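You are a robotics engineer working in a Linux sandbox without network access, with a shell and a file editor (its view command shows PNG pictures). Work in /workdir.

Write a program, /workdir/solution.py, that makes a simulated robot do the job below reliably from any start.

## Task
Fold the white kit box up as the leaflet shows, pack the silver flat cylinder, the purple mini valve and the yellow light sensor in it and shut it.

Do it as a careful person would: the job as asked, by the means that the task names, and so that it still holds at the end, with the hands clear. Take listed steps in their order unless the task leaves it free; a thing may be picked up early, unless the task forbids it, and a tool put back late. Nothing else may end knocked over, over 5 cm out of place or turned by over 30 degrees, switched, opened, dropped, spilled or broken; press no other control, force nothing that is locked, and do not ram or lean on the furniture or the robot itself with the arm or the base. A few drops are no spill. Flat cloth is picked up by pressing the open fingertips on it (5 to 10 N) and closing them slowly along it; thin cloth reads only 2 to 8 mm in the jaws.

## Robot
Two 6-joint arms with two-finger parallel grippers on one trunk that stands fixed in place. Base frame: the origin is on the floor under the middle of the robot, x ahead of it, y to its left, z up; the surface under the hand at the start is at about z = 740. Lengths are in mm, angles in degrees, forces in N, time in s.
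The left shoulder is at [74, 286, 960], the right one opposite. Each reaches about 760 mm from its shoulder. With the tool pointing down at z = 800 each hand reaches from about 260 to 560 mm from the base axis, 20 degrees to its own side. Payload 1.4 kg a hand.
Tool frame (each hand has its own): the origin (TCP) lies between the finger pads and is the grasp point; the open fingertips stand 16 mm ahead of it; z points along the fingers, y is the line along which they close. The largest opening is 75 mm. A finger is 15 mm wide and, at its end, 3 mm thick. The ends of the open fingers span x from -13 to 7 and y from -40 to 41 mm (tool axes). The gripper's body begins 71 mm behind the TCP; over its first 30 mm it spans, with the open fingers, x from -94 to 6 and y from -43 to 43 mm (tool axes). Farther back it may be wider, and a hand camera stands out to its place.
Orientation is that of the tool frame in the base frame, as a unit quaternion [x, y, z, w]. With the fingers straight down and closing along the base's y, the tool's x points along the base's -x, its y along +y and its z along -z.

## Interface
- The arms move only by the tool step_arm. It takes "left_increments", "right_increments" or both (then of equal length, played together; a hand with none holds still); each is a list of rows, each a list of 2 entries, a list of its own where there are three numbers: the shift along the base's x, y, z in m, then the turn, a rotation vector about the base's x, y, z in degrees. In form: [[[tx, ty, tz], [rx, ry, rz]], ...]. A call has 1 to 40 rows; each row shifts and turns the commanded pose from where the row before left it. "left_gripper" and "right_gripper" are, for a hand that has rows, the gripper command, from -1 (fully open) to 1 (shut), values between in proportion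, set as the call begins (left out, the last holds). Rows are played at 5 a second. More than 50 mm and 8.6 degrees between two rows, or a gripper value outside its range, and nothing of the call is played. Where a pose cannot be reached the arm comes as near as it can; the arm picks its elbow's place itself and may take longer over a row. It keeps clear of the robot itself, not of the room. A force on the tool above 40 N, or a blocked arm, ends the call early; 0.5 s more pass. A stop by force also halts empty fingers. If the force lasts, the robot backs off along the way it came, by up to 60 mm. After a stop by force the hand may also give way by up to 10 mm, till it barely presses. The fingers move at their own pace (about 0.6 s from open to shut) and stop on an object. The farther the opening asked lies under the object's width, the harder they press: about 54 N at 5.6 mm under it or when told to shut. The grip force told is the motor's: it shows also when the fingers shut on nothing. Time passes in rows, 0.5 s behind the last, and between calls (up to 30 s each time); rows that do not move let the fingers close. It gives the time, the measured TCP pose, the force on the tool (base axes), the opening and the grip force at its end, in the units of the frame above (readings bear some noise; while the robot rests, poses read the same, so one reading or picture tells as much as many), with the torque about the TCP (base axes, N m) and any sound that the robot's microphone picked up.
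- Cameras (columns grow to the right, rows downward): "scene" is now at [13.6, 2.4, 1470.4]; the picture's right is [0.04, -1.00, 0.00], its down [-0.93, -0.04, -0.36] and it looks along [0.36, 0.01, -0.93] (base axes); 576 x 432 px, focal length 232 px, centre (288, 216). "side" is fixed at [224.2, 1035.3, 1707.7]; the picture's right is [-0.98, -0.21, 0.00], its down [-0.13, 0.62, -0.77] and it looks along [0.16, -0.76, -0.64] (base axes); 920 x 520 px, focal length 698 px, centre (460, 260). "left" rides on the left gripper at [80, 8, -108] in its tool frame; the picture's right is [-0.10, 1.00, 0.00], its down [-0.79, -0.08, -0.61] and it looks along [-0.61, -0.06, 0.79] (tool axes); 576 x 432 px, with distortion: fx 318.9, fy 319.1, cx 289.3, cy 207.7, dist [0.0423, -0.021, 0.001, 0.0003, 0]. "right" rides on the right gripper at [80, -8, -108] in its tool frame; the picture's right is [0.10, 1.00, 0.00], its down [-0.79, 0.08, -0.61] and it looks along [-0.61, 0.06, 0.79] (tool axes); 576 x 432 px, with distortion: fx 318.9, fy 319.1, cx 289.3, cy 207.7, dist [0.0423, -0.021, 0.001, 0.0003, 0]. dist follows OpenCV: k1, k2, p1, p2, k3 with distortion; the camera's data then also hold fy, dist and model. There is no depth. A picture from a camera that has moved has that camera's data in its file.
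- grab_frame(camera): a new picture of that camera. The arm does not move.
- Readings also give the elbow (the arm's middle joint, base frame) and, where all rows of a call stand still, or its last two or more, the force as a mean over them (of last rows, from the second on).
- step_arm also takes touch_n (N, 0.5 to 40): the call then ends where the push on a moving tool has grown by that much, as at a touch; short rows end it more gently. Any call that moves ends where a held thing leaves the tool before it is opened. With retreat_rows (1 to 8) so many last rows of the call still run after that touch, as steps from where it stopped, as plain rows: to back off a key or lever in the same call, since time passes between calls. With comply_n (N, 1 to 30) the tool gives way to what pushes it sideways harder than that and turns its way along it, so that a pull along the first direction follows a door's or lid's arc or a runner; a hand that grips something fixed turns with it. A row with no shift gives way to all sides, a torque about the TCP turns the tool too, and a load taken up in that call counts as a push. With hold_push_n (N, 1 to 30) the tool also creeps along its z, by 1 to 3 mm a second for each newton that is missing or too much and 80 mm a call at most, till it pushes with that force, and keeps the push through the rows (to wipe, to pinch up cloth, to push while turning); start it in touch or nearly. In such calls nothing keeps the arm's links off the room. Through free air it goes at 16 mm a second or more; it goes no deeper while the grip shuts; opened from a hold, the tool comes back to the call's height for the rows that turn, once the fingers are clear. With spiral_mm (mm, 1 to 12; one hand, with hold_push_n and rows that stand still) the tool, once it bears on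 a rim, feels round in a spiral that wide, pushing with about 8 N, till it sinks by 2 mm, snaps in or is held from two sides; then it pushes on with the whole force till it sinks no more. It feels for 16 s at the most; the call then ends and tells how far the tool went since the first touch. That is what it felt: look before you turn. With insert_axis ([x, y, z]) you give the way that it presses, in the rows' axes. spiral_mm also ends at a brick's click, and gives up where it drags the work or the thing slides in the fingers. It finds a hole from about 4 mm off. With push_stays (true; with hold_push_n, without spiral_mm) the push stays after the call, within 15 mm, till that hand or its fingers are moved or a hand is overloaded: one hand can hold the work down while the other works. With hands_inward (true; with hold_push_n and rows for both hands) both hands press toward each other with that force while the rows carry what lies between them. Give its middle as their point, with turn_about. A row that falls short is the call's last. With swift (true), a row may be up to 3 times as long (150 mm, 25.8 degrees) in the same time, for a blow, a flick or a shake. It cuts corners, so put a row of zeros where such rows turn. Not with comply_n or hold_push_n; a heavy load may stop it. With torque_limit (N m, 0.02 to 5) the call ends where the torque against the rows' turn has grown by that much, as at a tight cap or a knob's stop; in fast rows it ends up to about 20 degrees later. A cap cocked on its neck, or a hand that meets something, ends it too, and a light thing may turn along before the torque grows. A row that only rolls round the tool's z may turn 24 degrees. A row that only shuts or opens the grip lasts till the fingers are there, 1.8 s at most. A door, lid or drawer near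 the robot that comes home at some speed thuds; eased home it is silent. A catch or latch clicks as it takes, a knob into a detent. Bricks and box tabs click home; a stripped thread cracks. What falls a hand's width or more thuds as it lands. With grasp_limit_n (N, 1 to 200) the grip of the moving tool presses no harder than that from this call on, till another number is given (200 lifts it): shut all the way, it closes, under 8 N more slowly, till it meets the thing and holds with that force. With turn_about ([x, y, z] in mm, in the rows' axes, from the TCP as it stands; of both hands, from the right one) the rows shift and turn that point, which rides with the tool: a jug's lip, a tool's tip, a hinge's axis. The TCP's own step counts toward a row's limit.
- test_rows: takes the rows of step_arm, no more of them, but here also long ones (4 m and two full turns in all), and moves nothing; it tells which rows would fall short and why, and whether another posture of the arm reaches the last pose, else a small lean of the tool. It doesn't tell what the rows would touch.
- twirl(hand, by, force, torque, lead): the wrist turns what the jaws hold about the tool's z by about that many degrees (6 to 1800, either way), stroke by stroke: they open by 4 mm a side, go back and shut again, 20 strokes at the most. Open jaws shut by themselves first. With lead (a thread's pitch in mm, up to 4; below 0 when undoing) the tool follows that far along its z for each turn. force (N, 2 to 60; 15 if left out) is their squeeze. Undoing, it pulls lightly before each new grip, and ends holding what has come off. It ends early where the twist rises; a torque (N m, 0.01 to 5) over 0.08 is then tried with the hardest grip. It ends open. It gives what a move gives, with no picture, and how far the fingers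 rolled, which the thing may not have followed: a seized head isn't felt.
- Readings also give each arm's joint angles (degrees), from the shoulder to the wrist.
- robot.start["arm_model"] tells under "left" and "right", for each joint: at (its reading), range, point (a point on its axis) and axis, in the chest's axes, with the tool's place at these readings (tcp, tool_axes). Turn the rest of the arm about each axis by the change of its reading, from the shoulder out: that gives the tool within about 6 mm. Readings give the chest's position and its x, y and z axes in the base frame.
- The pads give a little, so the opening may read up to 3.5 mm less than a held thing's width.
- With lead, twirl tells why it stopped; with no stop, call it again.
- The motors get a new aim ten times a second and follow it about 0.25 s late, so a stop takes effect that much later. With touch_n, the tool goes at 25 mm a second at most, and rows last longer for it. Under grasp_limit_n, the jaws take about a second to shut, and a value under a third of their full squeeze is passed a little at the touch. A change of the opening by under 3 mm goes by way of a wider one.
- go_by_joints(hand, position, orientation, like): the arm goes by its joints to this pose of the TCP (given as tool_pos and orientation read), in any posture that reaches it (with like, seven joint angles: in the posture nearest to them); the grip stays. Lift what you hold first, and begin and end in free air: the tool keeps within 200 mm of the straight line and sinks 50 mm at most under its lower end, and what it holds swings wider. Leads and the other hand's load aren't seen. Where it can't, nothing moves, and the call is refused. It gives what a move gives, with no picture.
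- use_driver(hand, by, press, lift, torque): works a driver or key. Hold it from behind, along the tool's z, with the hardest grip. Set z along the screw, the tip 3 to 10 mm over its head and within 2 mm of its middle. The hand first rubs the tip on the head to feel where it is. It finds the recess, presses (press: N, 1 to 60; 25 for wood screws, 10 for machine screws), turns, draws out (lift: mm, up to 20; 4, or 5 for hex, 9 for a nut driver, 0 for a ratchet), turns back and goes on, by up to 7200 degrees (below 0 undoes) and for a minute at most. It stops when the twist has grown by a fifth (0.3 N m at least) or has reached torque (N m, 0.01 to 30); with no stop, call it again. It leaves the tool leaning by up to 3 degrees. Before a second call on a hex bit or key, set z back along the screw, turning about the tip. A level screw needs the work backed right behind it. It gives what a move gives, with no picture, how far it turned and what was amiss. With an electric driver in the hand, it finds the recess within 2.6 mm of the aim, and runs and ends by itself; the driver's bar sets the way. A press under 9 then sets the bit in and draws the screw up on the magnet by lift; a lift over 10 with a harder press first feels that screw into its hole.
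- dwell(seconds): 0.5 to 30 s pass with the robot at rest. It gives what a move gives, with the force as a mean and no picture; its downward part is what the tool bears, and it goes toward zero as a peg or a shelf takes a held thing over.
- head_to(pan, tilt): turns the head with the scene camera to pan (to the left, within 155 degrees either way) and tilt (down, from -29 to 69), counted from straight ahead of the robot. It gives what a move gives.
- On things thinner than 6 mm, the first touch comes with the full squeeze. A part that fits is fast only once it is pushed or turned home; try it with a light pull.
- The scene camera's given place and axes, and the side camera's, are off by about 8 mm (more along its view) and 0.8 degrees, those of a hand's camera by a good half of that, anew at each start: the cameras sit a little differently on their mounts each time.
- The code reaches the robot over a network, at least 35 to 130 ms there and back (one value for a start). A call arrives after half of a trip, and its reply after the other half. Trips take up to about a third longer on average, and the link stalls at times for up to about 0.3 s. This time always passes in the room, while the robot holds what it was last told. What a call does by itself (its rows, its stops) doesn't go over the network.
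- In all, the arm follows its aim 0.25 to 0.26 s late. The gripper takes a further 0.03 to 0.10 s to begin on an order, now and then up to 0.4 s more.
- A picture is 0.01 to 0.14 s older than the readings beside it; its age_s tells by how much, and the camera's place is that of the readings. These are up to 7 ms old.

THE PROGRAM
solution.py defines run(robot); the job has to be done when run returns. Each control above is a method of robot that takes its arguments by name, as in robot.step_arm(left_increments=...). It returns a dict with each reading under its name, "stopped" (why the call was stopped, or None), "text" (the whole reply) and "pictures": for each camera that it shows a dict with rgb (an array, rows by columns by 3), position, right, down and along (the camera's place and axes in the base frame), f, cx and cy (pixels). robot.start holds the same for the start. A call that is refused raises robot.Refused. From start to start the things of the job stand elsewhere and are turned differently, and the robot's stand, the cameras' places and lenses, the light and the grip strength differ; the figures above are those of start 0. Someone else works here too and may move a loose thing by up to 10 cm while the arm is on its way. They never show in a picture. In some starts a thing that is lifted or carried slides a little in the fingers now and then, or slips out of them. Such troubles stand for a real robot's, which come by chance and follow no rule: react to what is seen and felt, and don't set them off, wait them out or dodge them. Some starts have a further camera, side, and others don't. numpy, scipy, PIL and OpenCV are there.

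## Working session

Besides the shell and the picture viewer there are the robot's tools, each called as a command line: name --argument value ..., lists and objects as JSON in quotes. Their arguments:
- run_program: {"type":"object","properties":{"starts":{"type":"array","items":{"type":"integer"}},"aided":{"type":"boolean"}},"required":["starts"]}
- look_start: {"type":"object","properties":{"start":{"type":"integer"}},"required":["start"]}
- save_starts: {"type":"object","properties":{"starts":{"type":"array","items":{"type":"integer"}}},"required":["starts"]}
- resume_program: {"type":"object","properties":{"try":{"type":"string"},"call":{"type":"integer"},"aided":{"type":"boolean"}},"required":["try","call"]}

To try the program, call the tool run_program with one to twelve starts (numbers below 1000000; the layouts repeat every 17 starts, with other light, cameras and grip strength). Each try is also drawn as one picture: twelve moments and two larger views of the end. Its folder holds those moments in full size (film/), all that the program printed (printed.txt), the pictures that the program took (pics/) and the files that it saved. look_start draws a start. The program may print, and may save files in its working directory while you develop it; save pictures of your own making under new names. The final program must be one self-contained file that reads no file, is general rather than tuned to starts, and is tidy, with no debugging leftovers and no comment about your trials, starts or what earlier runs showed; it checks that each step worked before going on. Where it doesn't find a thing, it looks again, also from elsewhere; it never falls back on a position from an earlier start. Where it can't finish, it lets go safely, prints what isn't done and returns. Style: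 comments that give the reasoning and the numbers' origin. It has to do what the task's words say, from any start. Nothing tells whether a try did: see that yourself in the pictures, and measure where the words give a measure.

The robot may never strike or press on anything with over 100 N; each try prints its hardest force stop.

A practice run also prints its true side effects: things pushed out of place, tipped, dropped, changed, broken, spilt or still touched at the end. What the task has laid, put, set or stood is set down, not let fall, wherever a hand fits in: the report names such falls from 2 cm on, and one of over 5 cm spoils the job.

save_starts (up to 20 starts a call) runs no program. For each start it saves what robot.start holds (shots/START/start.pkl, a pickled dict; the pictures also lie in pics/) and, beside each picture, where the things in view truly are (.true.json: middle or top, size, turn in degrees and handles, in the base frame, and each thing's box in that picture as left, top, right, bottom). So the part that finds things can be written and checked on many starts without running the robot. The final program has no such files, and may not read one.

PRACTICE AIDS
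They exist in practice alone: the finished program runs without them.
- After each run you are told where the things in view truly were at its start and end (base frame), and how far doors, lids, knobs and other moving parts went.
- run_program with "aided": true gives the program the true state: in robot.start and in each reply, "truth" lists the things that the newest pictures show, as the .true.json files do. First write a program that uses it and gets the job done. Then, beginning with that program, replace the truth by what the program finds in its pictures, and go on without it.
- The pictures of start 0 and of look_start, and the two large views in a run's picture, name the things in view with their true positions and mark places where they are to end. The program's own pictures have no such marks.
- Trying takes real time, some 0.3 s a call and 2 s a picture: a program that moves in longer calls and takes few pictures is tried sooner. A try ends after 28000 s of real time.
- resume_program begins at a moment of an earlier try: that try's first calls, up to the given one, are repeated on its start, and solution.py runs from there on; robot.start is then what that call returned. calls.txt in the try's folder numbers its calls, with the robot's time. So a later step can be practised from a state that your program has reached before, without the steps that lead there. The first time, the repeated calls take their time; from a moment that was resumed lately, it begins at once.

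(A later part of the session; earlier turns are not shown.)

```bash
cd /workdir; cat src/4_arm.py
```

```text
# ---------------------------------------------------------------------------------------------
# A soft arm: where it truly is, and what to command to get it somewhere with a given push
# ---------------------------------------------------------------------------------------------
# The figures were identified from the arms' readings and from their cameras' views of the blank.

STIFFNESS = np.array([80, 80, 80, 10, 10, 10.0])            # N m per radian of each joint's servo
FRICTION = np.array([0.25, 1.25, 0.75, 0.55, 0.55, 0.55])   # degrees by which it trails its command
GIVE = np.array([0.06, 0.025, 0.045, 0.22, 0.23, 0.08])     # degrees per N m that readings miss
PLAY = np.array([0.155, -0.07, 0.19, 0.2, 0.21, 0.05])      # backlash, taken up by the load
SAG = rot_y(-0.78)                                          # lean of the whole arm on its mount
# What differs between starts: six joint zeros, the shoulder's place, and the camera's shift and
# turn on its mount. These are their expected sizes.
ERROR_SIZES = np.array([0.8, 0.4, 0.6, 3, 3, 3, 4, 4, 4, 6, 4, 7, 0.5, 0.5, 0.5])
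FINGER_ENDS = np.array([[4.6, 38.7, TIP], [4.6, -38.7, TIP]])   # open fingers' corners, tool axes


def fractions(n, ease):
    """n equal steps; easing splits the last, since the arm overshoots a sudden stop."""
    return (np.r_[np.arange(1, n), n - 0.45, n - 0.15, n] if ease else np.arange(1, n + 1)) / n


class Arm:
    """Way points are (p, R) or (p, R, force) and refer to the working point, set with use()."""

    def __init__(self, hand, start):
        self.hand = hand
        self.point = np.array([0, 0, TIP])
        self.errors = np.zeros(len(ERROR_SIZES))
        self.sights, self.brightest, self.finger_pixels = [], 0, None
        self.q = self.command = self.joints(start)
        self.read(start)
        self.let_rest()
        self.lens = View(start['pictures'][hand])
        axes = Rotation.from_quat(start[hand + '_orientation']).as_matrix()
        self.mount = np.array([80, 8 * SIDE[hand], -108.0]), axes.T @ self.lens.R

    def joints(self, reply):
        """Both the joint readings and the pose are rounded, so the mean of the two is better."""
        told = np.delete(np.array(reply[self.hand + '_joint angles'], float), 2)
        q = inverse(self.hand, np.array(reply[self.hand + '_tool_pos'], float),
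                    Rotation.from_quat(reply[self.hand + '_orientation']).as_matrix())
        return told if q is None or abs(q - told).max() > 0.7 else (q + told) / 2

    def read(self, reply):
        """The push on the working point follows from how far the joints lag beyond friction."""
        q = self.joints(reply)
        slid = np.where(abs(q - self.q) > 0.25, np.sign(q - self.q), 0)
        trust = 1 / (FRICTION * np.where(slid == 0, 0.7, 0.4) + 0.05)
        lag = self.command - q - 0.8 * slid * FRICTION
        self.load = np.linalg.lstsq(self.lag_per_newton(q) * trust[:, None], lag * trust, rcond=None)[0]
        self.q, self.gap = q, reply[self.hand + '_finger_gap']

    def let_rest(self):
        """Aim at where the arm is, without any push."""
        self.goal, self.way, self.trim = self.q, np.zeros(6), np.zeros(6)
        self.force = self.load = ZERO
        self.aim = self.tip()

    def use(self, point):
        p, R = self.aim
        self.aim, self.point = (p + R @ (point - self.point), R), np.array(point, float)

    def jacobian(self, q, point):
        _, R, J = forward(self.hand, q)
        return J[:3] + np.cross(J[3:].T, R @ point).T

    def lag_per_newton(self, q):
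        return np.degrees(self.jacobian(q, self.point).T / 1000 / STIFFNESS[:, None])

    def bend(self, q, force):
        """What the joints give beyond their readings, under the arm's own weight and a push."""
        hand_weight = 14 * self.jacobian(q, [-40, -4 * SIDE[self.hand], -110])[2]
        torque = (hand_weight + self.jacobian(q, self.point).T @ force) / 1000
        forearm = 4 * sin(q[1] + q[2])
        torque[1:3] -= [5 * sin(q[1]) + forearm, forearm]
        return -GIVE * torque - PLAY * np.tanh(torque / 0.28)

    def bent_pose(self, bent, errors):
        p, R, _ = forward(self.hand, bent + errors[:6])
        base = shoulder(self.hand)
        return base + errors[6:9] + SAG @ (p - base), SAG @ R

    def true_pose(self, q, force):
        return self.bent_pose(q + self.bend(q, force), self.errors)

    def camera(self, tcp, errors):
        p, R = tcp
        return p + R @ (self.mount[0] + errors[9:12]), R @ rotation(errors[12:]) @ self.mount[1]

    def tip(self):
        p, R = self.true_pose(self.q, self.load)
        return p + R @ self.point, R

    def solve(self, p, R, force=ZERO):
        """The readings at which the working point truly has this pose."""
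        base = shoulder(self.hand)
        q = inverse(self.hand, base + SAG.T @ (p - R @ self.point - base - self.errors[6:9]), SAG.T @ R)
        if q is None or (q < JOINT_RANGE[:, 0] - 2).any() or (q > JOINT_RANGE[:, 1]).any():
            raise Setback(f'a pose is beyond the reach of the {self.hand} arm')
        q = q - self.errors[:6]
        return q - self.bend(q, force)

    def lead(self, q, force):
        """The command for q: ahead by each joint's friction and by the lag that gives the push."""
        step = (q - self.goal) / 0.2
        self.trim = self.trim * np.clip(1 - abs(step) / 10, 0, 1)
        self.way = np.clip(self.way + step, -1, 1)
        self.goal, self.force = q, force
        return q + self.way * FRICTION + self.trim + self.lag_per_newton(q) @ force

    def nudge(self):
        """One more command for the joints that came to rest off their goal in free air."""
        miss = self.goal - self.q
        lever = np.maximum(length(self.jacobian(self.q, self.point).T), 120)
        off = np.radians(abs(miss)) * lever > 0.7
        again = off & (np.sign(miss) == np.sign(self.way)) & (abs(self.way) > 0.9)
        self.trim = np.where(again, self.trim + miss, np.where(off, 0, self.trim))
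        self.way = np.where(off, np.sign(miss), self.way)
        return [self.lead(self.goal, self.force)]

    def line(self, way, step=25, turn=6):
        """Commands along straight lines, at most step mm, turn degrees and 4 N apart."""
        commands = []
        for point in way:
            p, R, force = (*point, ZERO)[:3]
            (p0, R0), force0 = self.aim, self.force
            spin = rotation_vector(R @ R0.T)
            n = int(np.ceil(max(1, length(p - p0) / step, length(spin) / turn,
                                length(force - force0) / 4)))
            for t in fractions(n, point is way[-1] and length(p - p0) / n > 8):
                push = force0 + t * (force - force0)
                q = self.solve(p0 + t * (p - p0), rotation(t * spin) @ R0, push)
                commands.append(self.lead(q, push))
            self.aim = (p, R)
        return commands

    def swing(self, p, R):
        """Commands along a straight line in joint angles, which never leaves their ranges."""
        q0, q1 = self.goal, self.solve(p, R)
        n = int(np.ceil(max(1, (abs(q1 - q0) / [4, 4, 5, 7, 7, 7]).max())))
        self.aim = (p, R)
        return [self.lead(q0 + t * (q1 - q0), ZERO) for t in fractions(n, True)]

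    def rows(self, commands):
        """The commands as rows of step_arm, within its 50 mm and 8.6 degrees."""
        rows, poses = [], [forward(self.hand, q) for q in (self.command, *commands)]
        for (p0, R0, _), (p1, R1, _) in zip(poses, poses[1:]):
            shift, spin = p1 - p0, rotation_vector(R1 @ R0.T)
            n = int(np.ceil(max(1, length(shift) / 48, length(spin) / 8.4)))
            rows += [[(shift / n / 1000).tolist(), (spin / n).tolist()]] * n
        return rows

    def add_sight(self, view, fit, lie):
        """Keep where the camera stood over the blank; lie numbers the blank's resting places."""
        to_box = np.kron(np.eye(2), fit.box.R.T)
        # No sight is trusted to better than 0.5 mm and 0.12 degrees.
        covariance = to_box @ fit.covariance @ to_box.T + np.diag([0.5**2] * 3 + [0.12**2] * 3)
        self.sights.append((lie, self.q + self.bend(self.q, ZERO),
                            fit.box.R.T @ (view.p - fit.box.p), fit.box.R.T @ view.R,
                            np.linalg.inv(np.linalg.cholesky(covariance))))
        self.brightest = np.maximum(self.brightest, view.light)
        self.finger_pixels = np.array([self.find_finger(end) for end in FINGER_ENDS])

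    def finger_mask(self):
        """The pixels that the open gripper takes up in its own camera's picture."""
        dark = np.uint8(self.brightest < 0.55 * np.percentile(self.brightest, 80))
        return cv2.dilate(dark, np.ones((7, 7), np.uint8)) > 0

    def fingers_view(self, errors):
        self.lens.p, self.lens.R = self.camera((ZERO, np.eye(3)), errors)
        return self.lens

    def find_finger(self, end):
        """The pixel of a finger's end. Only the fingers are dark in every picture."""
        view = self.fingers_view(0 * self.errors)
        guess = view.project(end)
        along = guess - view.project(end * [1, 1.03, 0.4])
        along /= length(along)
        across = np.array([-along[1], along[0]])
        a, b = np.arange(-60, 45, 0.25), np.arange(-55, 55, 0.25)
        pixels = guess + a[:, None, None] * along + b[None, :, None] * across
        grey = map_coordinates(self.brightest, [pixels[..., 1], pixels[..., 0]], order=1)
        pieces = label(grey < (np.percentile(grey, 3) + np.median(grey)) / 2)[0]
        finger = pieces == np.bincount(pieces[0][pieces[0] > 0], minlength=1).argmax()
        last = np.nonzero(finger.sum(1) >= 12)[0][-1]
        return guess + a[last] * along + b[finger[last - 8]].mean() * across

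    def misfit(self, errors, lies):
        """How badly these errors and places of the blank explain the sights, in expected sizes."""
        # The shoulder's x goes with the wrist pitch's zero, by 4 mm a degree.
        terms = [(errors - 4 * errors[3] * np.eye(len(errors))[6]) / ERROR_SIZES]
        for lie, bent, p, R, weight in self.sights:
            box, tcp = Box(*lies[lie]), self.bent_pose(bent, errors)
            camera_p, camera_R = self.camera(tcp, errors)
            seen = p + R @ camera_R.T @ (tcp[0] - camera_p)
            terms.append(weight @ np.r_[box.R.T @ (tcp[0] - box.p) - seen,
                                        rotation_vector(box.R.T @ camera_R @ R.T)])
        if self.finger_pixels is not None:
            shown = self.fingers_view(errors).project(FINGER_ENDS)
            terms.append((shown - self.finger_pixels).ravel() / 0.4)
        return np.hstack(terms)

    def set_errors(self, errors):
        self.errors = errors
        p, R = self.true_pose(self.goal, self.force)
        self.aim = (p + R @ self.point, R)


# ---------------------------------------------------------------------------------------------
# The robot's controls
# ---------------------------------------------------------------------------------------------

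class Mirror:
    """The robot as seen in a mirror at y = 0.

    Robot and blank are both symmetric, so a blank with its lid to the right is folded just as
    one with its lid to the left, with the hands swapped.
    """
    PLACE, TURN = np.array([1, -1, 1]), np.array([-1, 1, -1, 1])

    def __init__(self, robot):
        self.robot, self.start = robot, self.reply(robot.start)

    @staticmethod
    def name(key):
        hand, bar, rest = key.partition('_')
        return OTHER.get(hand, hand) + bar + rest

    def reply(self, real):
        reply = {self.name(key): value for key, value in real.items()}
        for hand in SIDE:
            if hand + '_tool_pos' in reply:
                reply[hand + '_tool_pos'] = reply[hand + '_tool_pos'] * self.PLACE
                reply[hand + '_orientation'] = reply[hand + '_orientation'] * self.TURN
        reply['pictures'] = {self.name(camera): self.picture(picture)
                             for camera, picture in real.get('pictures', {}).items()}
        return reply

    def picture(self, real):
        return {**real, **{key: real[key] * self.PLACE for key in ('position', 'down', 'along')},
                'right': real['right'] * -self.PLACE, 'rgb': real['rgb'][:, ::-1],
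                'cx': real['rgb'].shape[1] - 1 - real['cx'],
                'dist': real.get('dist', 0) * np.array([1, 1, 1, -1, 1])}

    def step_arm(self, **arguments):
        for key in arguments:
            if key.endswith('_increments'):
                arguments[key] = (np.array(arguments[key]) * [self.PLACE, -self.PLACE]).tolist()
        return self.reply(self.robot.step_arm(**{self.name(k): v for k, v in arguments.items()}))

    def go_by_joints(self, hand, position, orientation, like):
        return self.reply(self.robot.go_by_joints(
            hand=OTHER[hand], position=(position * self.PLACE).tolist(),
            orientation=(orientation * self.TURN).tolist(), like=like))

    def grab_frame(self, camera):
        return self.reply(self.robot.grab_frame(camera=self.name(camera)))

    def dwell(self, seconds):
        return self.reply(self.robot.dwell(seconds=seconds))

    def head_to(self, pan, tilt):
        return self.reply(self.robot.head_to(pan=-pan, tilt=tilt))


class Rig:
    """Both arms and the cameras."""

    def __init__(self, robot):
        self.robot, self.refused = robot, robot.Refused
        self.arms = {hand: Arm(hand, robot.start) for hand in SIDE}
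        self.clicks = 0
        self.adrift = set()     # hands whose commanded pose is only roughly known

    def mirror(self):
        """Go on in the mirror. Joint angles count the same way on both arms."""
        self.robot, real = Mirror(self.robot), self.arms
        self.arms = {hand: Arm(hand, self.robot.start) for hand in SIDE}
        for hand, arm in self.arms.items():
            arm.q, arm.command = real[OTHER[hand]].q, real[OTHER[hand]].command
            arm.let_rest()

    def take(self, reply):
        for arm in self.arms.values():
            arm.read(reply)
        self.clicks += sum(line.count('click') for line in reply['text'].split('\n')
                           if line.startswith('heard'))

    def play(self, plans, gaps=None, wait=1, **options):
        """Send each hand's commands, then wait rows for the arm and the jaws to get there."""
        rows = {hand: self.arms[hand].rows(commands) for hand, commands in plans.items()}
        count = max(map(len, rows.values())) + wait
        for hand in rows:
            rows[hand] += [[[0, 0, 0], [0, 0, 0]]] * (count - len(rows[hand]))
        options.update({hand + '_gripper': 1 - gap / 37.5 for hand, gap in (gaps or {}).items()})
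        for first in range(0, count, 40):
            try:
                reply = self.robot.step_arm(**{hand + '_increments': rows[hand][first:first + 40]
                                               for hand in rows}, **options)
            except self.refused as refusal:
                raise Setback(str(refusal))
            for hand, commands in plans.items():
                self.arms[hand].command = commands[-1]
            self.take(reply)
            if reply['stopped'] or 'out of reach' in reply['text']:
                # After a stop the robot takes both measured poses for its commands.
                for hand in SIDE if reply['stopped'] else plans:
                    self.arms[hand].command = self.arms[hand].q
                    self.adrift.add(hand)
                reason = reply['stopped'] or 'an arm fell short of its pose'
                raise (Slip if 'left the tool' in reason else Setback)(reason)

    def anchor(self, hand):
        """Rows only add to the commanded pose; a move by the joints, in free air, sets it anew."""
        if hand in self.adrift:
            command = self.arms[hand].command
            p, R, _ = forward(hand, command)
            with suppress(self.refused):
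                self.take(self.robot.go_by_joints(
                    hand=hand, position=p.tolist(), like=np.insert(command, 2, 0).tolist(),
                    orientation=Rotation.from_matrix(R).as_quat().tolist()))
                self.adrift.remove(hand)

    def move(self, hand, *way, step=25, turn=6, gap=None, wait=1, **options):
        self.play({hand: self.arms[hand].line(way, step, turn)},
                  None if gap is None else {hand: gap}, wait, **options)

    def swing(self, hand, point, gap=None):
        self.play({hand: self.arms[hand].swing(*point[:2])}, None if gap is None else {hand: gap})

    def pinch(self, hand, point, squeeze, step=25):
        """Shut the jaws, which under a force limit takes them seven rows; returns the opening."""
        self.move(hand, point, step=step, gap=0, wait=7, grasp_limit_n=squeeze)
        return self.arms[hand].gap

    def open(self, hand, gap, point=None):
        self.move(hand, point or self.arms[hand].aim, gap=gap, wait=3)

    def settle(self, hand):
        """Bring the working point within 1.8 mm of its aim, in free air."""
        arm = self.arms[hand]
        for _ in range(3):
            if length(arm.tip()[0] - arm.aim[0]) > 1.8:
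                self.play({hand: arm.nudge()})

    def insist(self, *hands, rounds=3):
        """Push harder, by the arms' 0.15 N a millimetre, while the work holds them back sideways.

        Returns the push that was added for the first hand.
        """
        arms = {hand: self.arms[hand] for hand in hands}
        before = arms[hands[0]].force
        for _ in range(rounds):
            lags = {hand: (arm.aim[0] - arm.tip()[0]) * [1, 1, 0] for hand, arm in arms.items()}
            if max(map(length, lags.values())) < 4:
                break
            self.play({hand: arm.line([(*arm.aim, arm.force + np.clip(0.15 * lags[hand], -2, 2))])
                       for hand, arm in arms.items()})
        return arms[hands[0]].force - before

    def dwell(self, seconds):
        self.take(self.robot.dwell(seconds=seconds))

    def picture(self, camera):
        view = View(self.robot.grab_frame(camera=camera)['pictures'][camera])
        if camera in SIDE:
            arm = self.arms[camera]
            tcp = arm.true_pose(arm.q, arm.load)
            view.p, view.R = arm.camera(tcp, arm.errors)
            view.pivot = tcp[0]
        return view
```

```bash
cd /workdir; cat src/5_bench.py
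```

```text
# ---------------------------------------------------------------------------------------------
# Getting about, looking and calibrating
# ---------------------------------------------------------------------------------------------

# Out to the sides, the hands are clear of the work and of the scene camera's view of it.
PARK = {hand: (np.array([109, 576 * s, 970.0]), tool(80 * s)) for hand, s in SIDE.items()}
# The first head pose shows the whole table; the others are for what is not seen from there.
HEAD_POSES = ((0, 60), (25, 55), (-25, 55), (0, 45), (0, 69))
TABLE_MIDDLE = np.array([450.0, 0.0])


class Bench:
    """The rig with what it knows of the table and the box."""

    def __init__(self, robot):
        self.rig = Rig(robot)
        self.box = self.table = self.head = None
        self.scene_mount = (ZERO, np.eye(3))    # the scene camera's error, in its own axes
        self.lies, self.rough_lies = [], []     # the blank's places during calibration
        self.pins = {}                          # hand: where it presses the box down

    def at(self, point, R=DOWN, force=ZERO):
        return self.box.at(point, R, force)

    def where(self, hand):
        """The working point, in the box's axes."""
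        return self.box.local(self.rig.arms[hand].tip()[0])

    def room(self, hand, p, R, gap=75):
        """How freely the hand stands with its fingertips at p: the least of the degrees left to
        its joints and half the millimetres to the table, the leaflet, the plate and the box."""
        room = joint_room(hand, p, R)
        if room < 0:
            return room
        points = hand_points(gap) @ R.T + p - TIP * R[:, 2]
        clear = min(self.table.clearance(points), points[:, 2].min() - TABLE + 8,
                    self.box.distance(points) + 8)
        return min(room, clear / 2)

    def overhead(self, hand, p, R, height):
        """The pose lifted to a height, and drawn toward the shoulder if it is out of reach there."""
        inward = rot_z(heading(shoulder(hand) - p))[:, 0]
        for share, back in product((1, 0.75, 0.5), range(0, 240, 20)):
            lifted = np.r_[p[:2], max(p[2], TABLE + share * height)] + back * inward
            if joint_room(hand, lifted, R, self.rig.arms[hand].point) > 3:
                return lifted, R
        return p, R

    def lift_off(self, hand, height):
        """Commands that take off any push and then go up."""
        arm = self.rig.arms[hand]
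        self.pins.pop(hand, None)
        p, R = arm.aim
        if p[2] > TABLE + height - 2 and not arm.force.any():
            return []
        return arm.line([(p, R), self.overhead(hand, p, R, min(height, p[2] - TABLE + 40)),
                         self.overhead(hand, p, R, height)])

    def rise(self, hand, height=90):
        commands = self.lift_off(hand, height)
        if commands:
            self.rig.play({hand: commands})

    def travel(self, hand, point, gap=None, height=90):
        """Go up to a safe height, swing across, and come down to the point."""
        arm = self.rig.arms[hand]
        self.rise(hand, height)
        self.rig.anchor(hand)
        above = self.overhead(hand, *point[:2], height)
        commands = arm.swing(*above)
        if length(above[0] - point[0]) > 1:
            commands += arm.line([point])
        self.rig.play({hand: commands}, None if gap is None else {hand: gap})

    def safe_height(self):
        """40 mm over the highest card."""
        top = max(outline[:, 2].max() for outline in self.box.outlines()) if self.box else TABLE
        return max(130, top - TABLE + 40)

    def park(self, *hands):
        for hand in hands or SIDE:
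            arm = self.rig.arms[hand]
            arm.use([0, 0, TIP])
            if length(arm.aim[0] - PARK[hand][0]) > 40:
                self.travel(hand, PARK[hand], 75, self.safe_height())

    def pin(self, hand, u, v, R, push, z=0):
        """Hold the box down with the shut fingers, on card that lies z above the table."""
        if self.pins.get(hand) == (u, v):
            return
        self.rise(hand)
        self.rig.arms[hand].use([2, 0, TIP])
        self.travel(hand, self.at([u, v, 90], R), 0)
        self.rig.move(hand, self.at([u, v, z + 14], R))
        self.rig.settle(hand)
        self.rig.move(hand, self.at([u, v, z + 2], R), self.at([u, v, z + 3], R, -push * UP), step=4)
        self.pins[hand] = (u, v)

    def scene(self, head=HEAD_POSES[0]):
        if head != self.head:
            self.rig.robot.head_to(pan=head[0], tilt=head[1])
            self.rig.dwell(0.5)
            self.head = head
        view = self.rig.picture('scene')
        view.p, view.R = view.p + view.R @ self.scene_mount[0], view.R @ self.scene_mount[1]
        view.pivot = view.p if self.box is None else self.box.p
        return view

    def find_blank(self):
        """Find the flat blank anywhere on the table, and the table round it."""
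        self.park()
        for head in HEAD_POSES:
            view = self.scene(head)
            box = view.find_box(None, TABLE_MIDDLE, 400, range(0, 360, 4))
            if box:
                self.box, self.table = box, Table(view, box)
                return
        raise Setback('the blank is not in sight')

    def find_box(self):
        """Find the box again, bent as it was last seen, after it has been moved."""
        self.park()
        x, y, yaw = self.box.place
        for head, reach, turn in zip(HEAD_POSES, (150, 300, 300, 300, 300), (45, 180, 180, 180, 180)):
            box = self.scene(head).find_box(self.box.angle, np.array([x, y]), reach,
                                            yaw + np.arange(-turn, turn, 3))
            if box:
                self.box = box
                return
        raise Setback('the box is not in sight')

    def look(self, camera, *guesses):
        """Correct the box's place from a picture, and measure the hinges named in the guesses.

        A fit only finds edges near its start, so the guesses list angles to start from.
        """
        view = self.scene() if camera == 'scene' else self.rig.picture(camera)
        hinges = sorted({name for guess in guesses for name in guess})
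        starts = [dict(zip(guess, angles)) for guess in guesses or [{}]
                  for angles in product(*map(np.atleast_1d, guess.values()))]
        reaches = (5, 3, 2, 2) if camera == 'scene' else (14, 8, 5, 3)
        doubt = [6, 6, 1.5, 0.3, 0.3, 2] + [8] * len(hinges)
        fit = max((view.fit(self.box.bent(start), reaches, doubt, hinges) for start in starts),
                  key=lambda each: each.support)
        if len(fit.hits) < 40 or fit.share < 0.3:
            raise Setback('the box is not where it was')
        self.box = Box(*fit.box.place, fit.box.angle)
        return self.box.angle

    def first_sights(self, hand):
        """Poses from which the hand's camera sees the blank's middle, wherever it lies."""
        middle = self.at([0, 70 + 50 * SIDE[hand], 0])[0]
        toward = heading(middle - shoulder(hand))
        poses = []
        for turn, roll in ((0, 0), (-35, 0), (35, 0), (0, 60), (0, -60), (-18, 30), (18, -30)):
            # The fingers leave the camera's view free round this line of the tool.
            options = [(middle - R @ [-30, 0, 150], R)
                       for R in (tool(toward + turn, tilt, roll) for tilt in (8, 16, 24, 32, 40))]
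            poses += [pose for pose in options if self.room(hand, *pose) > 12][:1]
        return poses[:4]

    def working_sights(self, hand):
        """Poses round the blank with the wrist turned as it will be in the folding."""
        s = SIDE[hand]
        poses = [(self.box.p + [u, 70 + s * v, z], R) for u, v, z, R in (
            (-40, 150, 190, tool(-40 * s, 5)), (60, 160, 110, tool(-90 * s, 20)),
            (-110, 150, 100, tool(-90 * s, 20)), (-60, 230, 80, rot_x(-45 * s) @ DOWN),
            (60, 200, 70, rot_x(-35 * s) @ DOWN), (-60, 60, 90, rot_x(-20 * s) @ DOWN),
            (0, 40, 110, tool(-45 * s, 25, 60 * s)), (-40, 170, 70, tool(-30 * s, -5)))]
        return [pose for pose in poses if self.room(hand, *pose) > 4]

    def calibrate(self, poses):
        """Fit both arms' errors, the blank's place and the scene camera to sights of the blank."""
        self.lies.append(self.box.place)
        self.rough_lies.append(self.box.place)
        for hand in ('right', 'left'):
            arm, planned, good = self.rig.arms[hand], poses(hand), 0
            for pose in planned:
                self.travel(hand, pose, 75, 70)
                view = self.rig.picture(hand)
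                # Before its first sight the wrist may be 6 degrees off, too far for one fit.
                turns = [(0, 0)] + [(4, 0), (-4, 0), (0, 4), (0, -4)] * (good == 0)
                fit = max((view.fit(self.box.moved(np.r_[ZERO, turn, 0], view.pivot),
                                    (30, 20, 14, 10, 6, 4, 3), [20, 20, 20, 5, 5, 5]) for turn in turns),
                          key=lambda each: len(each.hits))
                if len(fit.hits) > 70 and fit.share > 0.55:
                    arm.add_sight(view, fit, len(self.lies) - 1)
                    self.adjust()
                    good += 1
            self.park(hand)
            if good < max(2, len(planned) / 2):
                raise Setback(f"the {hand} hand's camera does not make out the blank")
        view = self.scene()
        view.pivot = view.p
        fit = view.fit(self.box, (14, 9, 5, 3, 2), [8, 8, 12, 0.8, 0.8, 0.8])
        if fit.share < 0.6:
            raise Setback('the blank has moved')
        turn = self.box.R @ fit.box.R.T
        p, R = self.box.p + turn @ (view.p - fit.box.p), turn @ view.R
        shift, axes = self.scene_mount
        self.scene_mount = (shift + axes @ view.R.T @ (p - view.p), axes @ view.R.T @ R)
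        view.p, view.R = p, R
        self.table = Table(view, self.box)
        return True

    def adjust(self):
        arms, n = list(self.rig.arms.values()), len(ERROR_SIZES)

        def misfit(z):
            lies = z[2 * n:].reshape(-1, 3)
            # The scene camera puts the blank within about 12 mm and 1.5 degrees.
            return np.hstack([arm.misfit(errors, lies) for arm, errors in zip(arms, (z[:n], z[n:2 * n]))]
                             + [((lies - self.rough_lies) / [12, 12, 1.5]).ravel()])

        z = least_squares(misfit, np.hstack([arm.errors for arm in arms] + self.lies),
                          loss='soft_l1', f_scale=2, max_nfev=6).x
        for arm, errors in zip(arms, (z[:n], z[n:2 * n])):
            arm.set_errors(errors)
        self.lies = list(z[2 * n:].reshape(-1, 3))
        self.box = Box(*self.lies[-1])

    def slide_spots(self, path):
        """For each hand, where and how it can best press on the blank all along its path."""
        def poses(hand, u, v, tilt, roll):
            spots = [box.at([u, v, CARD])[0] for box in (path[0], path[len(path) // 2], path[-1])]
            return [(p, tool(heading(p - shoulder(hand)), tilt, roll)) for p in spots]

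        def rated(hand, along):
            for option in product((0, -55, 55), along, (12, 24, 36), (80, -80, 0)):
                way = poses(hand, *option)
                room = min(min(self.room(hand, p + 8 * UP, R, 0), joint_room(hand, p + 60 * UP, R),
                               self.table.inside(*p[:2])[0] / 2, 12) for p, R in way)
                yield option, room, np.array([p + R @ WRIST for p, R in way])

        def merit(pair):
            # The wrists' housings meet when the wrists are about 150 mm apart. The table resists
            # a turn at the pressed panels' corners, so the fingers need a long lever between them.
            (left, left_room, left_wrist), (right, right_room, right_wrist) = pair
            apart = (length(left_wrist - right_wrist).min() - 165) / 3
            return min(left_room, right_room, apart, 7) + (left_room + right_room) / 10 + (
                left[1] - right[1] - left[2] - right[2]) / 60

        left, right = max(product(rated('left', (303, 250, 200, 160)),
                                  rated('right', (-160, -105, -50))), key=merit)
        return {'left': left[0], 'right': right[0]}

    def slide(self, goal):
        """Slide the open blank to goal under both hands' shut fingers, which grip it better than
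        the table does. Returns whether it lies there."""
        if self.lies_at(goal):
            return True
        start, arms = self.box.place, self.rig.arms
        way = np.r_[goal[:2] - start[:2], wrap(goal[2] - start[2])]
        count = int(length(way * [1, 1, 4]) / 15) + 3
        path = [Box(*(start + t * way)) for t in np.linspace(0, 1, count)]
        ways = {}
        for hand, (u, v, tilt, roll) in self.slide_spots(path).items():
            def axes(p):
                return tool(heading(p - shoulder(hand)), tilt, roll)

            self.pin(hand, u, v, self.box.R.T @ axes(self.at([u, v, 0])[0]), 8)
            spots = [box.at([*self.where(hand)[:2], CARD])[0] for box in path]
            # The table drags with half the push, which would leave a soft arm 25 mm behind.
            ways[hand] = [(p, axes(p), 4 * (p - last) / max(length(p - last), 3) - 8 * UP)
                          for last, p in zip(spots, spots[1:])]
        self.rig.play({hand: arms[hand].line(ways[hand], 15) for hand in SIDE})
        self.rig.insist(*SIDE, rounds=4)
        self.rig.play({hand: arm.line([(arm.tip()[0], arm.aim[1], -8 * UP)])
                       for hand, arm in arms.items()})
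        self.box = Box(*goal, self.box.angle)
        for hand in SIDE:
            self.rise(hand)
        self.find_box()
        return self.lies_at(goal)

    def lies_at(self, goal, within=7):
        x, y, yaw = self.box.place - goal
        return abs(x) < within and abs(y) < 2 * within and abs(wrap(yaw)) < within / 3
```

```bash
cd /workdir; sed -n 1,420p src/7_fold.py
```

```text
# ---------------------------------------------------------------------------------------------
# Folding
# ---------------------------------------------------------------------------------------------
# Way points are in the box's axes; the hinges' and edges' numbers are those of make_panels().
# Angles to fold to follow from how this card springs back: folded to 40, 90 or 150 degrees it
# comes to rest at about 13, 45 or 80, and 15 s of holding add another 9.

SIDE_ANGLES, EAR_ANGLES = range(0, 100, 14), range(-12, 110, 17)   # where a look seeks them
END_ON = np.array([[-1, 0, 0], [0, 0, -1], [0, -1, 0.0]])   # fingers toward -v, astride the card


def polar(angle):
    """Along and across a panel that has risen by angle about a hinge along v."""
    return np.array([cos(angle), 0, sin(angle)]), np.array([-sin(angle), 0, cos(angle)])


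def inner_wall(angles, r=48.1):
    """The point r along the inner wall at these angles of front, top and inner, with the wall's
    direction and its normal."""
    total = np.cumsum(angles)
    ways = np.c_[0 * total, -cos(total), sin(total)]
    return np.array([-10, -81.5, 1.5]) + [48, 6.9, r] @ ways, ways[2], np.cross(ways[2], [1, 0, 0])


class Job(Packer):
    """Each step returns whether it is seen to have worked, and may be called again if not."""

    def expect(self, angles):
        self.box = self.box.bent(angles)

    def overhangs(self):
        return self.box.p[0] - 140 < self.table.edge - 2

    def over_side(self, s, v):
        """Bring the right hand's outer finger over a side's edge, look, and return its axes.

        The hand leans outward a little so that the inner finger stays off the card, and toward
        the lid so that its wrist stays clear of the other arm.
        """
        R = rot_y(8 if s > 0 else -6) @ tool(90, 20)
        self.rig.arms['right'].use([4, -s * 28, TIP + 1])
        self.travel('right', self.at([149 * s, v, 85], R), 56, 85)
        self.look('right', {named('side', s): SIDE_ANGLES})
        return R

    def loosen_side(self, s):
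        """Break the side's crease, so that its edge stands off the table.

        A fingertip can't lift the short, stiff side while it lies flat. So the left hand pins the
        side, and the right one lifts the whole blank by its opposite edge, a lever five times as long.
        """
        rig, name, M = self.rig, named('side', s), np.array([-s, 1, 1])
        self.pin('left', 107 * s, 5, tool(-70 if s > 0 else -90, 30), 16)
        R = self.over_side(-s, -20)
        offset = ZERO

        def to(p, force=ZERO):
            return self.at(M * p + offset, R, M * force)

        def arc(angle, press, lift):
            along, across = polar(angle)
            return to([-91.5, -20, 0] + 231.5 * along, lift * across - press * along)

        rig.move('right', to([150, -20, 22]))
        rig.settle('right')
        # A flat edge is only caught with the fingertip pressed on the table beside it.
        down = -UP * (self.box.angle[named('side', -s)] < 6)
        rig.move('right', to([148, -20, 2] + 3 * down), to([148, -20, 2] + 2 * down, 4 * down), step=5)
        rig.move('right', to([139, -20, 2] + 2 * down, [-3, 0, 0] + 3 * down),
                 to([139, -20, 2] + 2 * down, [-6, 0, 0] + 2 * down), step=4)
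        offset = np.clip(self.where('right') - M * [140, -20, 0], -6, 6) * [1, 1, 0]
        rig.move('right', arc(2, 6, 0.4), arc(5, 6, 1), step=5)
        rig.move('right', *[arc(a, 6, 1.5) for a in np.linspace(10, 40, 5)], step=12)
        rig.move('right', *[arc(a, 4, 0) for a in np.linspace(32, 10, 4)], arc(7, 2, 0), step=20)
        offset = ZERO
        rig.move('right', to([152, -20, 25]), to([150, -20, 85]), to([120, -130, 110]))
        self.rise('left', 80)
        self.travel('left', self.at([0, 160, 110], tool(-80, 30)))
        self.over_side(s, -45)
        self.travel('right', self.at([0, -150, 110], R))
        return self.box.angle[name] > 6

    def loosen_overhang(self):
        """Where the near side overhangs the table, a slanting pad gets under its edge."""
        rig = self.rig
        self.pin('left', -15, 45, rot_x(-30) @ DOWN, 22)
        self.over_side(-1, -45)
        # Wide open and leaning as far as the plate allows, the inner finger stays off the floor.
        rig.arms['right'].use([2, 37.5, TIP - 8])
        R = rot_y(-9) @ tool(90, 5)

        def edge(angle, press, lift, short=0):
            along, across = (way * [-1, 1, 1] for way in polar(angle))
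            return self.at([-91.5, -45, 0] + (48.5 + short) * along, R, lift * across - press * along)

        rig.move('right', self.at([-148, -45, 30], R), gap=75, wait=2)
        rig.settle('right')
        rig.move('right', edge(0, 0, 0, 8), step=6)
        rig.move('right', edge(0, 1, 0), edge(0, 6, 0), step=4)
        rig.move('right', edge(8, 6, 2), edge(16, 6, 3.5), edge(30, 5, 4), edge(45, 3, 4.5), step=4)
        rig.move('right', edge(30, 2, 2), edge(16, 0, 0), edge(16, 0, 0, 8), step=6)
        self.over_side(-1, -45)
        return self.box.angle['side-'] > 6

    def fold_side(self, s):
        """The pad carries the edge up, then pushes the wall in as far as the ears' roots allow."""
        rig, name, M = self.rig, named('side', s), np.array([s, 1, 1])
        self.pin('left', -15, 45, rot_x(-30) @ DOWN, 22)
        upright = self.over_side(s, -45)
        start, offset, extra = self.box.angle[name], ZERO, ZERO
        if start > 80:
            return True

        def to(p, force=ZERO, lean=0):
            p, R, force = self.at(M * (p + offset), rot_y(s * lean) @ upright, M * force)
            return p, R, force + extra

        def edge(angle, press=0, lift=0, short=0):
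            along, across = polar(angle)
            return to([91.5 + short, -45, -6.5] + 48.5 * along - 1.5 * across,
                      lift * across - press * along)

        def face(angle, r, push, lean=0):
            along, across = polar(angle)
            return to([91.5, -45, 1.5] + r * along - 1.5 * across, push * across, lean)

        rig.move('right', to([149, -45, 22]) if start < 25 else edge(start, short=14))
        rig.settle('right')
        if start < 25:
            # Pushed end on, the side doesn't give, so the finger feels where it really is.
            u = 91 + 48.5 * cos(start)
            rig.move('right', to([148, -45, 1]), step=5)
            rig.move('right', to([u, -45, 1], [-1, 0, 0]), to([u, -45, 2], [-5, 0, 0]), step=4)
            offset = np.array([np.clip(s * self.where('right')[0] - u, -8, 8), 0, 0])
        rise = ((32, 3, 4), (45, 2, 4.5), (60, 1, 4.5), (75, 0, 4.5), (90, 0, 4.2))
        rig.move('right', edge(20, 4, 2) if start < 25 else edge(start),
                 *[edge(*each) for each in rise if each[0] > start + 5], step=6)
        # The wall has to follow before the finger goes lower, or the lever gets too short.
        for stage in ((110, 39, 4), (130, 38, 4.5, 5), (145, 38, 9, 8)):
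            extra = extra + rig.insist('right', rounds=2)
            rig.move('right', face(*stage), step=6)
        rig.dwell(20)
        extra = ZERO
        rig.move('right', face(120, 42, 2, 5), face(95, 42, 0), face(70, 46, 0), step=10)
        self.rise('right', 85)
        # The ears' roots bear on the flat walls in the overfold and are left splayed out.
        self.expect({named(ear, s): -14 for ear in ('front ear', 'back ear')})
        return self.look('right', {name: SIDE_ANGLES})[name] > 80

    def fold_ear(self, hand, s):
        """Pinch the ear and wind it in with the wrist; a push would only tip the soft side over."""
        rig, t = self.rig, SIDE[hand]
        name, side = named('back ear' if t > 0 else 'front ear', s), named('side', s)
        M = np.array([s, t, 1])
        if self.pins.get(OTHER[hand]) != (-30, -106 * t):
            self.rise(OTHER[hand], 100)
            self.travel(hand, self.at([-30, 190 * t, 125], tool(-30 * t, 10)), height=100)
        self.pin(OTHER[hand], -30, -106 * t, rot_x(25 * t) @ DOWN, 15)
        rig.arms[hand].use([0, 0, TIP])

        def to(angle, z=35, wrist=None):
            def along(a):
                return M * [-sin(a), cos(a), 0]
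            hinge = M * [91.5 + 40 * cos(self.box.angle[side]), 78.3, z]
            # High over the far ear the hand has to lean to be in reach.
            lean = max(z - 60, 0) / 3 * (s > 0)
            R = tool(heading(-s * along(angle if wrist is None else wrist)), lean)
            return self.at(hinge + (42 if s > 0 else 36) * along(angle), R)

        def wrist_for(angle):
            # The wrist's roll doesn't span the fold, so it may start askew and draw the ear round.
            return next((a for a in np.arange(angle, angle + 70, 3)
                         if joint_room(hand, *to(angle, 95, a)[:2]) > 10), angle + 70)

        def look():
            return self.look(hand, {name: EAR_ANGLES, side: self.box.angle[side] - np.r_[0, 14]})[name]

        start = self.box.angle[name]
        self.travel(hand, to(start, 95, wrist_for(start)), 36)
        start = look()
        # An ear short of square would stand in the way of its wall.
        if start > 84:
            return True
        wrist = wrist_for(start)
        rig.move(hand, to(start, 95, wrist), to(start, 62, wrist))
        rig.settle(hand)
        rig.move(hand, to(start, 35, wrist), step=10)
        if self.where(hand)[2] > 44:
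            raise Setback(f'a finger has landed on the {name}')
        rig.pinch(hand, to(wrist), 20)
        rig.move(hand, *[to(a) for a in np.linspace(wrist, 155, 13)[1:]], turn=7)
        rig.dwell(14)
        rig.move(hand, *[to(a) for a in np.linspace(155, 90, 6)[1:]], turn=7)
        rig.open(hand, 36)
        rig.move(hand, to(90, 60), to(90, 95))
        return look() > 84

    def pin_for_front(self):
        if self.pins.get('left') != (0, 62):
            self.rise('left', 100)
            self.travel('right', self.at([0, -190, 130], rot_x(30) @ DOWN), height=100)
        self.pin('left', 0, 62, tool(-90, 34), 22)

    def loosen_front(self):
        """Lift the inner wall's free end by friction, so that the front wall stays off the table."""
        rig, R, offset = self.rig, rot_x(45) @ DOWN, ZERO
        self.pin_for_front()
        rig.arms['right'].use([1, -10, TIP])

        def to(v, z, force=ZERO):
            return self.at([-10, v, z], R, force)

        def arc(angle, press, lift):
            p, along, across = inner_wall([angle, 0, 0])
            return self.at(p + offset, R, lift * across - press * along)

        self.travel('right', to(-195, 90), 20)
        if self.look('right', {'front': (0, 13, 26)})['front'] > 7:
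            return True
        rig.move('right', to(-195, 22))
        rig.settle('right')
        rig.move('right', to(-194, 1), to(-194, 2, -4 * UP), step=5)
        rig.move('right', to(-184, 2, [0, 3, -3]), to(-184, 2, [0, 8, -2]), step=4)
        offset = np.clip(self.where('right') - [-10, -184.5, 0], -6, 6) * [1, 1, 0]
        rig.move('right', arc(4, 8, 0.5), arc(10, 8, 1.5), step=5)
        rig.move('right', arc(20, 8, 2), arc(30, 7, 2), arc(45, 6, 2), step=8)
        rig.move('right', arc(35, 3, 1), arc(22, 1, 0), step=10)
        rig.move('right', to(-198, 35), to(-195, 90))
        return self.look('right', {'front': (0, 13, 26)})['front'] > 7

    def raise_front(self):
        """With a finger under it, bring the front wall up against the ears and bend its top over."""
        rig, start = self.rig, self.box.angle['front']
        self.pin_for_front()
        rig.arms['right'].use([1, -10, TIP])

        def edge(angles, lean, push, short=0):
            p, _, across = inner_wall(angles)
            R = rot_x(lean) @ DOWN
            return self.at(p - 1.5 * across + R @ [0, -short, 11], R, push * across)

        def face(angles, push):
            p, _, across = inner_wall(angles, 37)
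            return self.at(p - 1.5 * across, rot_x(10) @ DOWN, push * across)

        self.travel('right', self.at([-10, -198, 35 + start], rot_x(45) @ DOWN), 20, 60)
        rig.move('right', edge([start, 0, 0], 40, 0, 8), step=8)
        rig.move('right', edge([start, 0, 0], 40, 0), edge([30, 6, 6], 32, 2), edge([45, 7, 7], 25, 2),
                 edge([60, 7, 7], 18, 2), edge([75, 7, 7], 10, 2), face([90, 7, 7], 2.2), step=8)
        rig.move('right', face([90, 20, 14], 3.5), face([90, 35, 25], 4), face([90, 50, 40], 4.5), step=6)
        rig.dwell(5)
        rig.move('right', face([90, 35, 25], 2), face([80, 25, 20], 1), face([60, 20, 15], 0),
                 face([40, 15, 10], 0), step=12)
        self.rise('right', 115)
        return self.look_at_front()['front'] > 35

    def look_at_front(self):
        self.rig.arms['right'].use([0, 0, TIP])
        self.travel('right', self.at([-10, -165, 130], rot_x(15) @ DOWN), 55, 115)
        return self.look('right', *[dict(zip(('front', 'top', 'inner'), angles)) for angles in (
            (13, 0, 0), (25, 45, 1), (43, 43, 1), (55, 55, 20), (90, 80, 99))])

    def roll_front(self):
        """Roll the inner wall over the ears, and push its tabs into the floor's slots."""
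        rig, arm = self.rig, self.rig.arms['right']
        if rig.clicks >= 2:
            return True
        self.pin_for_front()
        self.look_at_front()
        start = [self.box.angle[name] for name in ('front', 'top', 'inner')]

        def face(angles, lean, push, short=0, up=0):
            p, _, across = inner_wall(angles, 37)
            return self.at(p - (1.5 + short + 5 * abs(across[1])) * across + up * UP,
                           rot_x(lean) @ DOWN, push * across)

        def bent(front, more):
            # How the bend is shared between the top's two creases hardly moves the wall.
            return np.r_[front, min(start[1] + start[2] + more, 100) * np.array([0.56, 0.44])]

        if start[2] < 80:
            # The inner finger lays the inner wall level; the outer one comes down outside the front.
            arm.use([1, 27.5, TIP])
            self.travel('right', face(start, 10, 0, 12, 35), 55, 115)
            rig.move('right', face(start, 10, 0, 10))
            rig.move('right', face(start, 10, 0), face(bent(72, 7), 10, 1), face(bent(90, 19), 8, 2),
                     step=8)
            rig.move('right', face(bent(90, 35), 4, 3.5), face(bent(90, 100), 0, 4.5), step=6)
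            # The jaws narrow as they sink, which wipes the inner wall down and back. As it gives
            # way the robot may take it for something dropped.
            for gap, z, push in ((44, 35, 5), (30, 20, 9), (30, 10, 7)):
                arm.use([1, -gap / 2, TIP])
                with suppress(Slip):
                    rig.move('right', self.at([-10, -85, z], DOWN, -push * UP), gap=gap, step=4,
                             wait=2, grasp_limit_n=200)
            arm.use([1, -5, TIP])
            with suppress(Slip):
                rig.pinch('right', self.at([-10, -85, 10], DOWN, -UP), 40, step=4)
            rig.open('right', 30, self.at([-10, -88, 12]))
            arm.use([1, 0, TIP])
        else:
            arm.use([1, 0, TIP])
            self.travel('right', self.at([-10, -78, 85]), 30)
        # The tabs now stand on their slots' rims. A light pinch lets the wall slide down into them.
        self.expect({'front': 90, 'top': 82, 'inner': 98})
        for squeeze in (12, 20):
            rig.move('right', self.at([-10, -80, 24]), gap=20)
            rig.settle('right')
            if rig.pinch('right', self.at([-10, -80, 24]), squeeze) < 5:
                break
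            rig.move('right', self.at([-10, -80, 14], DOWN, -squeeze * UP), step=4)
            rig.move('right', arm.tip())
            if rig.clicks >= 2:
                break
        rig.open('right', 24)
        self.rise('right', 100)
        return rig.clicks >= 2

    def shift_tray(self):
        """Slide the tray by its front wall to where the left hand reaches both of the lid's wings."""
        rig = self.rig
        if self.lies_at(self.lid_place, 9):
            return True
        self.travel('left', self.at([0, 250, 130], rot_x(-45) @ DOWN), height=100)
        rig.arms['right'].use([1, 0, TIP])
        self.travel('right', self.at([-10, -78, 85]), 30)
        self.look('right')
        rig.move('right', self.at([-10, -78, 26]))
        if rig.pinch('right', self.at([-10, -78, 26]), 25) < 5:
            raise Setback('the jaws missed the front wall')
        self.box = Box(*self.lid_place, self.box.angle)
        rig.move('right', self.at([-10, -78, 26]), step=12, turn=3)
        rig.settle('right')
        rig.open('right', 30)
        rig.move('right', self.at([-10, -78, 85]))
        self.look('right')
        return self.lies_at(self.lid_place, 9)

    def pin_for_lid(self):
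        self.pin('right', 0, -15, tool(90, 35), 20)

    def look_at_lid(self, *guesses, camera='scene'):
        """The scene camera sees the whole lid, of which the working hand sees only the end."""
        known = {name: self.box.angle[name] for name in ('back', 'lid', 'flap')}
        return self.look(camera, *[{**known, **guess} for guess in guesses or [{}]])

    def flap_is_free(self):
        """Whether a fingertip fits under the flap's end, as seen by the left hand over it."""
        self.look_at_lid({}, {'back': 0, 'lid': (0, 5, 10, 16), 'flap': 0}, camera='left')
        return self.box.spot('flap', [0, 323.5, 0])[0][2] > TABLE + 11

    def loosen_lid(self):
        """Lift the flap's free end by friction, so that it stays off the table."""
        rig, R, offset = self.rig, rot_x(-45) @ DOWN, ZERO
        self.pin_for_lid()
        rig.arms['left'].use([1, 12, TIP])

        def to(v, z, force=ZERO):
            return self.at([30, v, z] + offset, R, force)

        def arc(angle, press, lift):
            along, across = (way[[1, 0, 2]] for way in polar(angle))
            # The long strip bows as it rises, which shortens its chord.
            _, v, z = [0, 81.5, 1.5] + (242 - angle**2 / 250) * along
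            return to(v, z, lift * across - press * along)

        self.travel('left', to(335, 90), 24)
        if self.flap_is_free():
            return True
        rig.move('left', to(335, 22))
        rig.settle('left')
        rig.move('left', to(331, 1), to(331, 2, -2 * UP), step=5)
        rig.move('left', to(323, 2, [0, -1, -1.5]), to(323, 2, [0, -3, -1.5]), to(323, 2, [0, -5, -1]), step=2)
        offset = np.clip(self.where('left') - [30, 323.5, 0], -6, 6) * [1, 1, 0]
        rig.move('left', arc(2, 5, 0.5), arc(5, 4.5, 1), step=5)
        rig.move('left', arc(12, 4, 1), arc(22, 3.5, 1), arc(32, 3.5, 1), step=12)
        rig.move('left', arc(22, 3, 0.5), arc(12, 2, 0), step=15)
        offset = ZERO
        rig.move('left', to(350, 45), to(345, 100))
        return self.flap_is_free()

    def raise_lid(self):
        """Take the flap between the fingers and bring the back wall up square with the lid on it."""
        rig, arm = self.rig, self.rig.arms['left']
        self.pin_for_lid()
        start = np.array([self.box.angle[name] for name in ('back', 'lid', 'flap')])
        raised = np.maximum([20, 22, 0], start * [1, 1, 0])
        slant = self.box.R @ rot_x(-50) @ DOWN

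        def bent(angles):
            return self.box.bent(dict(zip(('back', 'lid', 'flap'), angles)))

        def under(angles, short=0, low=0):
            p = bent(angles).spot('flap', [25, 323.5, -1.5])[0] + 17 * slant[:, 2]
            return np.r_[p[:2], max(p[2] - low, TABLE + 2)] + short * self.box.R[:, 1], slant

        def held(*angles, short=0, taut=0):
            # A pull along the lid makes the back wall's crease give rather than the lid's.
            p, R = bent(angles).spot('flap', [25, 303.5 + short, 0])
            return p, R @ END_ON, bent(angles).spot('lid', ZERO)[1] @ [0, 3 * taut, 2 * taut]

        # The open jaws take in an end that is up to 20 mm lower or higher than it was seen.
        arm.use([1, 37.5, TIP])
        self.travel('left', under(start, 40), 75, 60 + 3 * start[0])
        rig.move('left', under(start, 35, 14))
        rig.settle('left')
        rig.move('left', under(start, 0, 14), step=10)
        arm.use([1, 20, TIP])
        rig.move('left', *[under(angles) for angles in np.linspace(start, raised, 4)], step=12, gap=40)
        arm.use([0, 0, TIP])
        if rig.pinch('left', held(*raised), 40, step=4) < 1:
            rig.open('left', 30)
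            rig.move('left', held(*raised, short=60))
        else:
            way = ((35, 22, -8), (50, 24, -17), (60, 25, -25), (70, 27, -33), (80, 28, -41), (91, 30, -50))
            rig.move('left', *[held(*each, taut=min(each[0] / 70, 1)) for each in way
                               if each[0] > raised[0]], step=12)
            rig.insist('left', rounds=2)
            rig.dwell(3)
            rig.move('left', held(80, 26, -40, taut=0.5), held(70, 22, -32), held(55, 18, -24),
```

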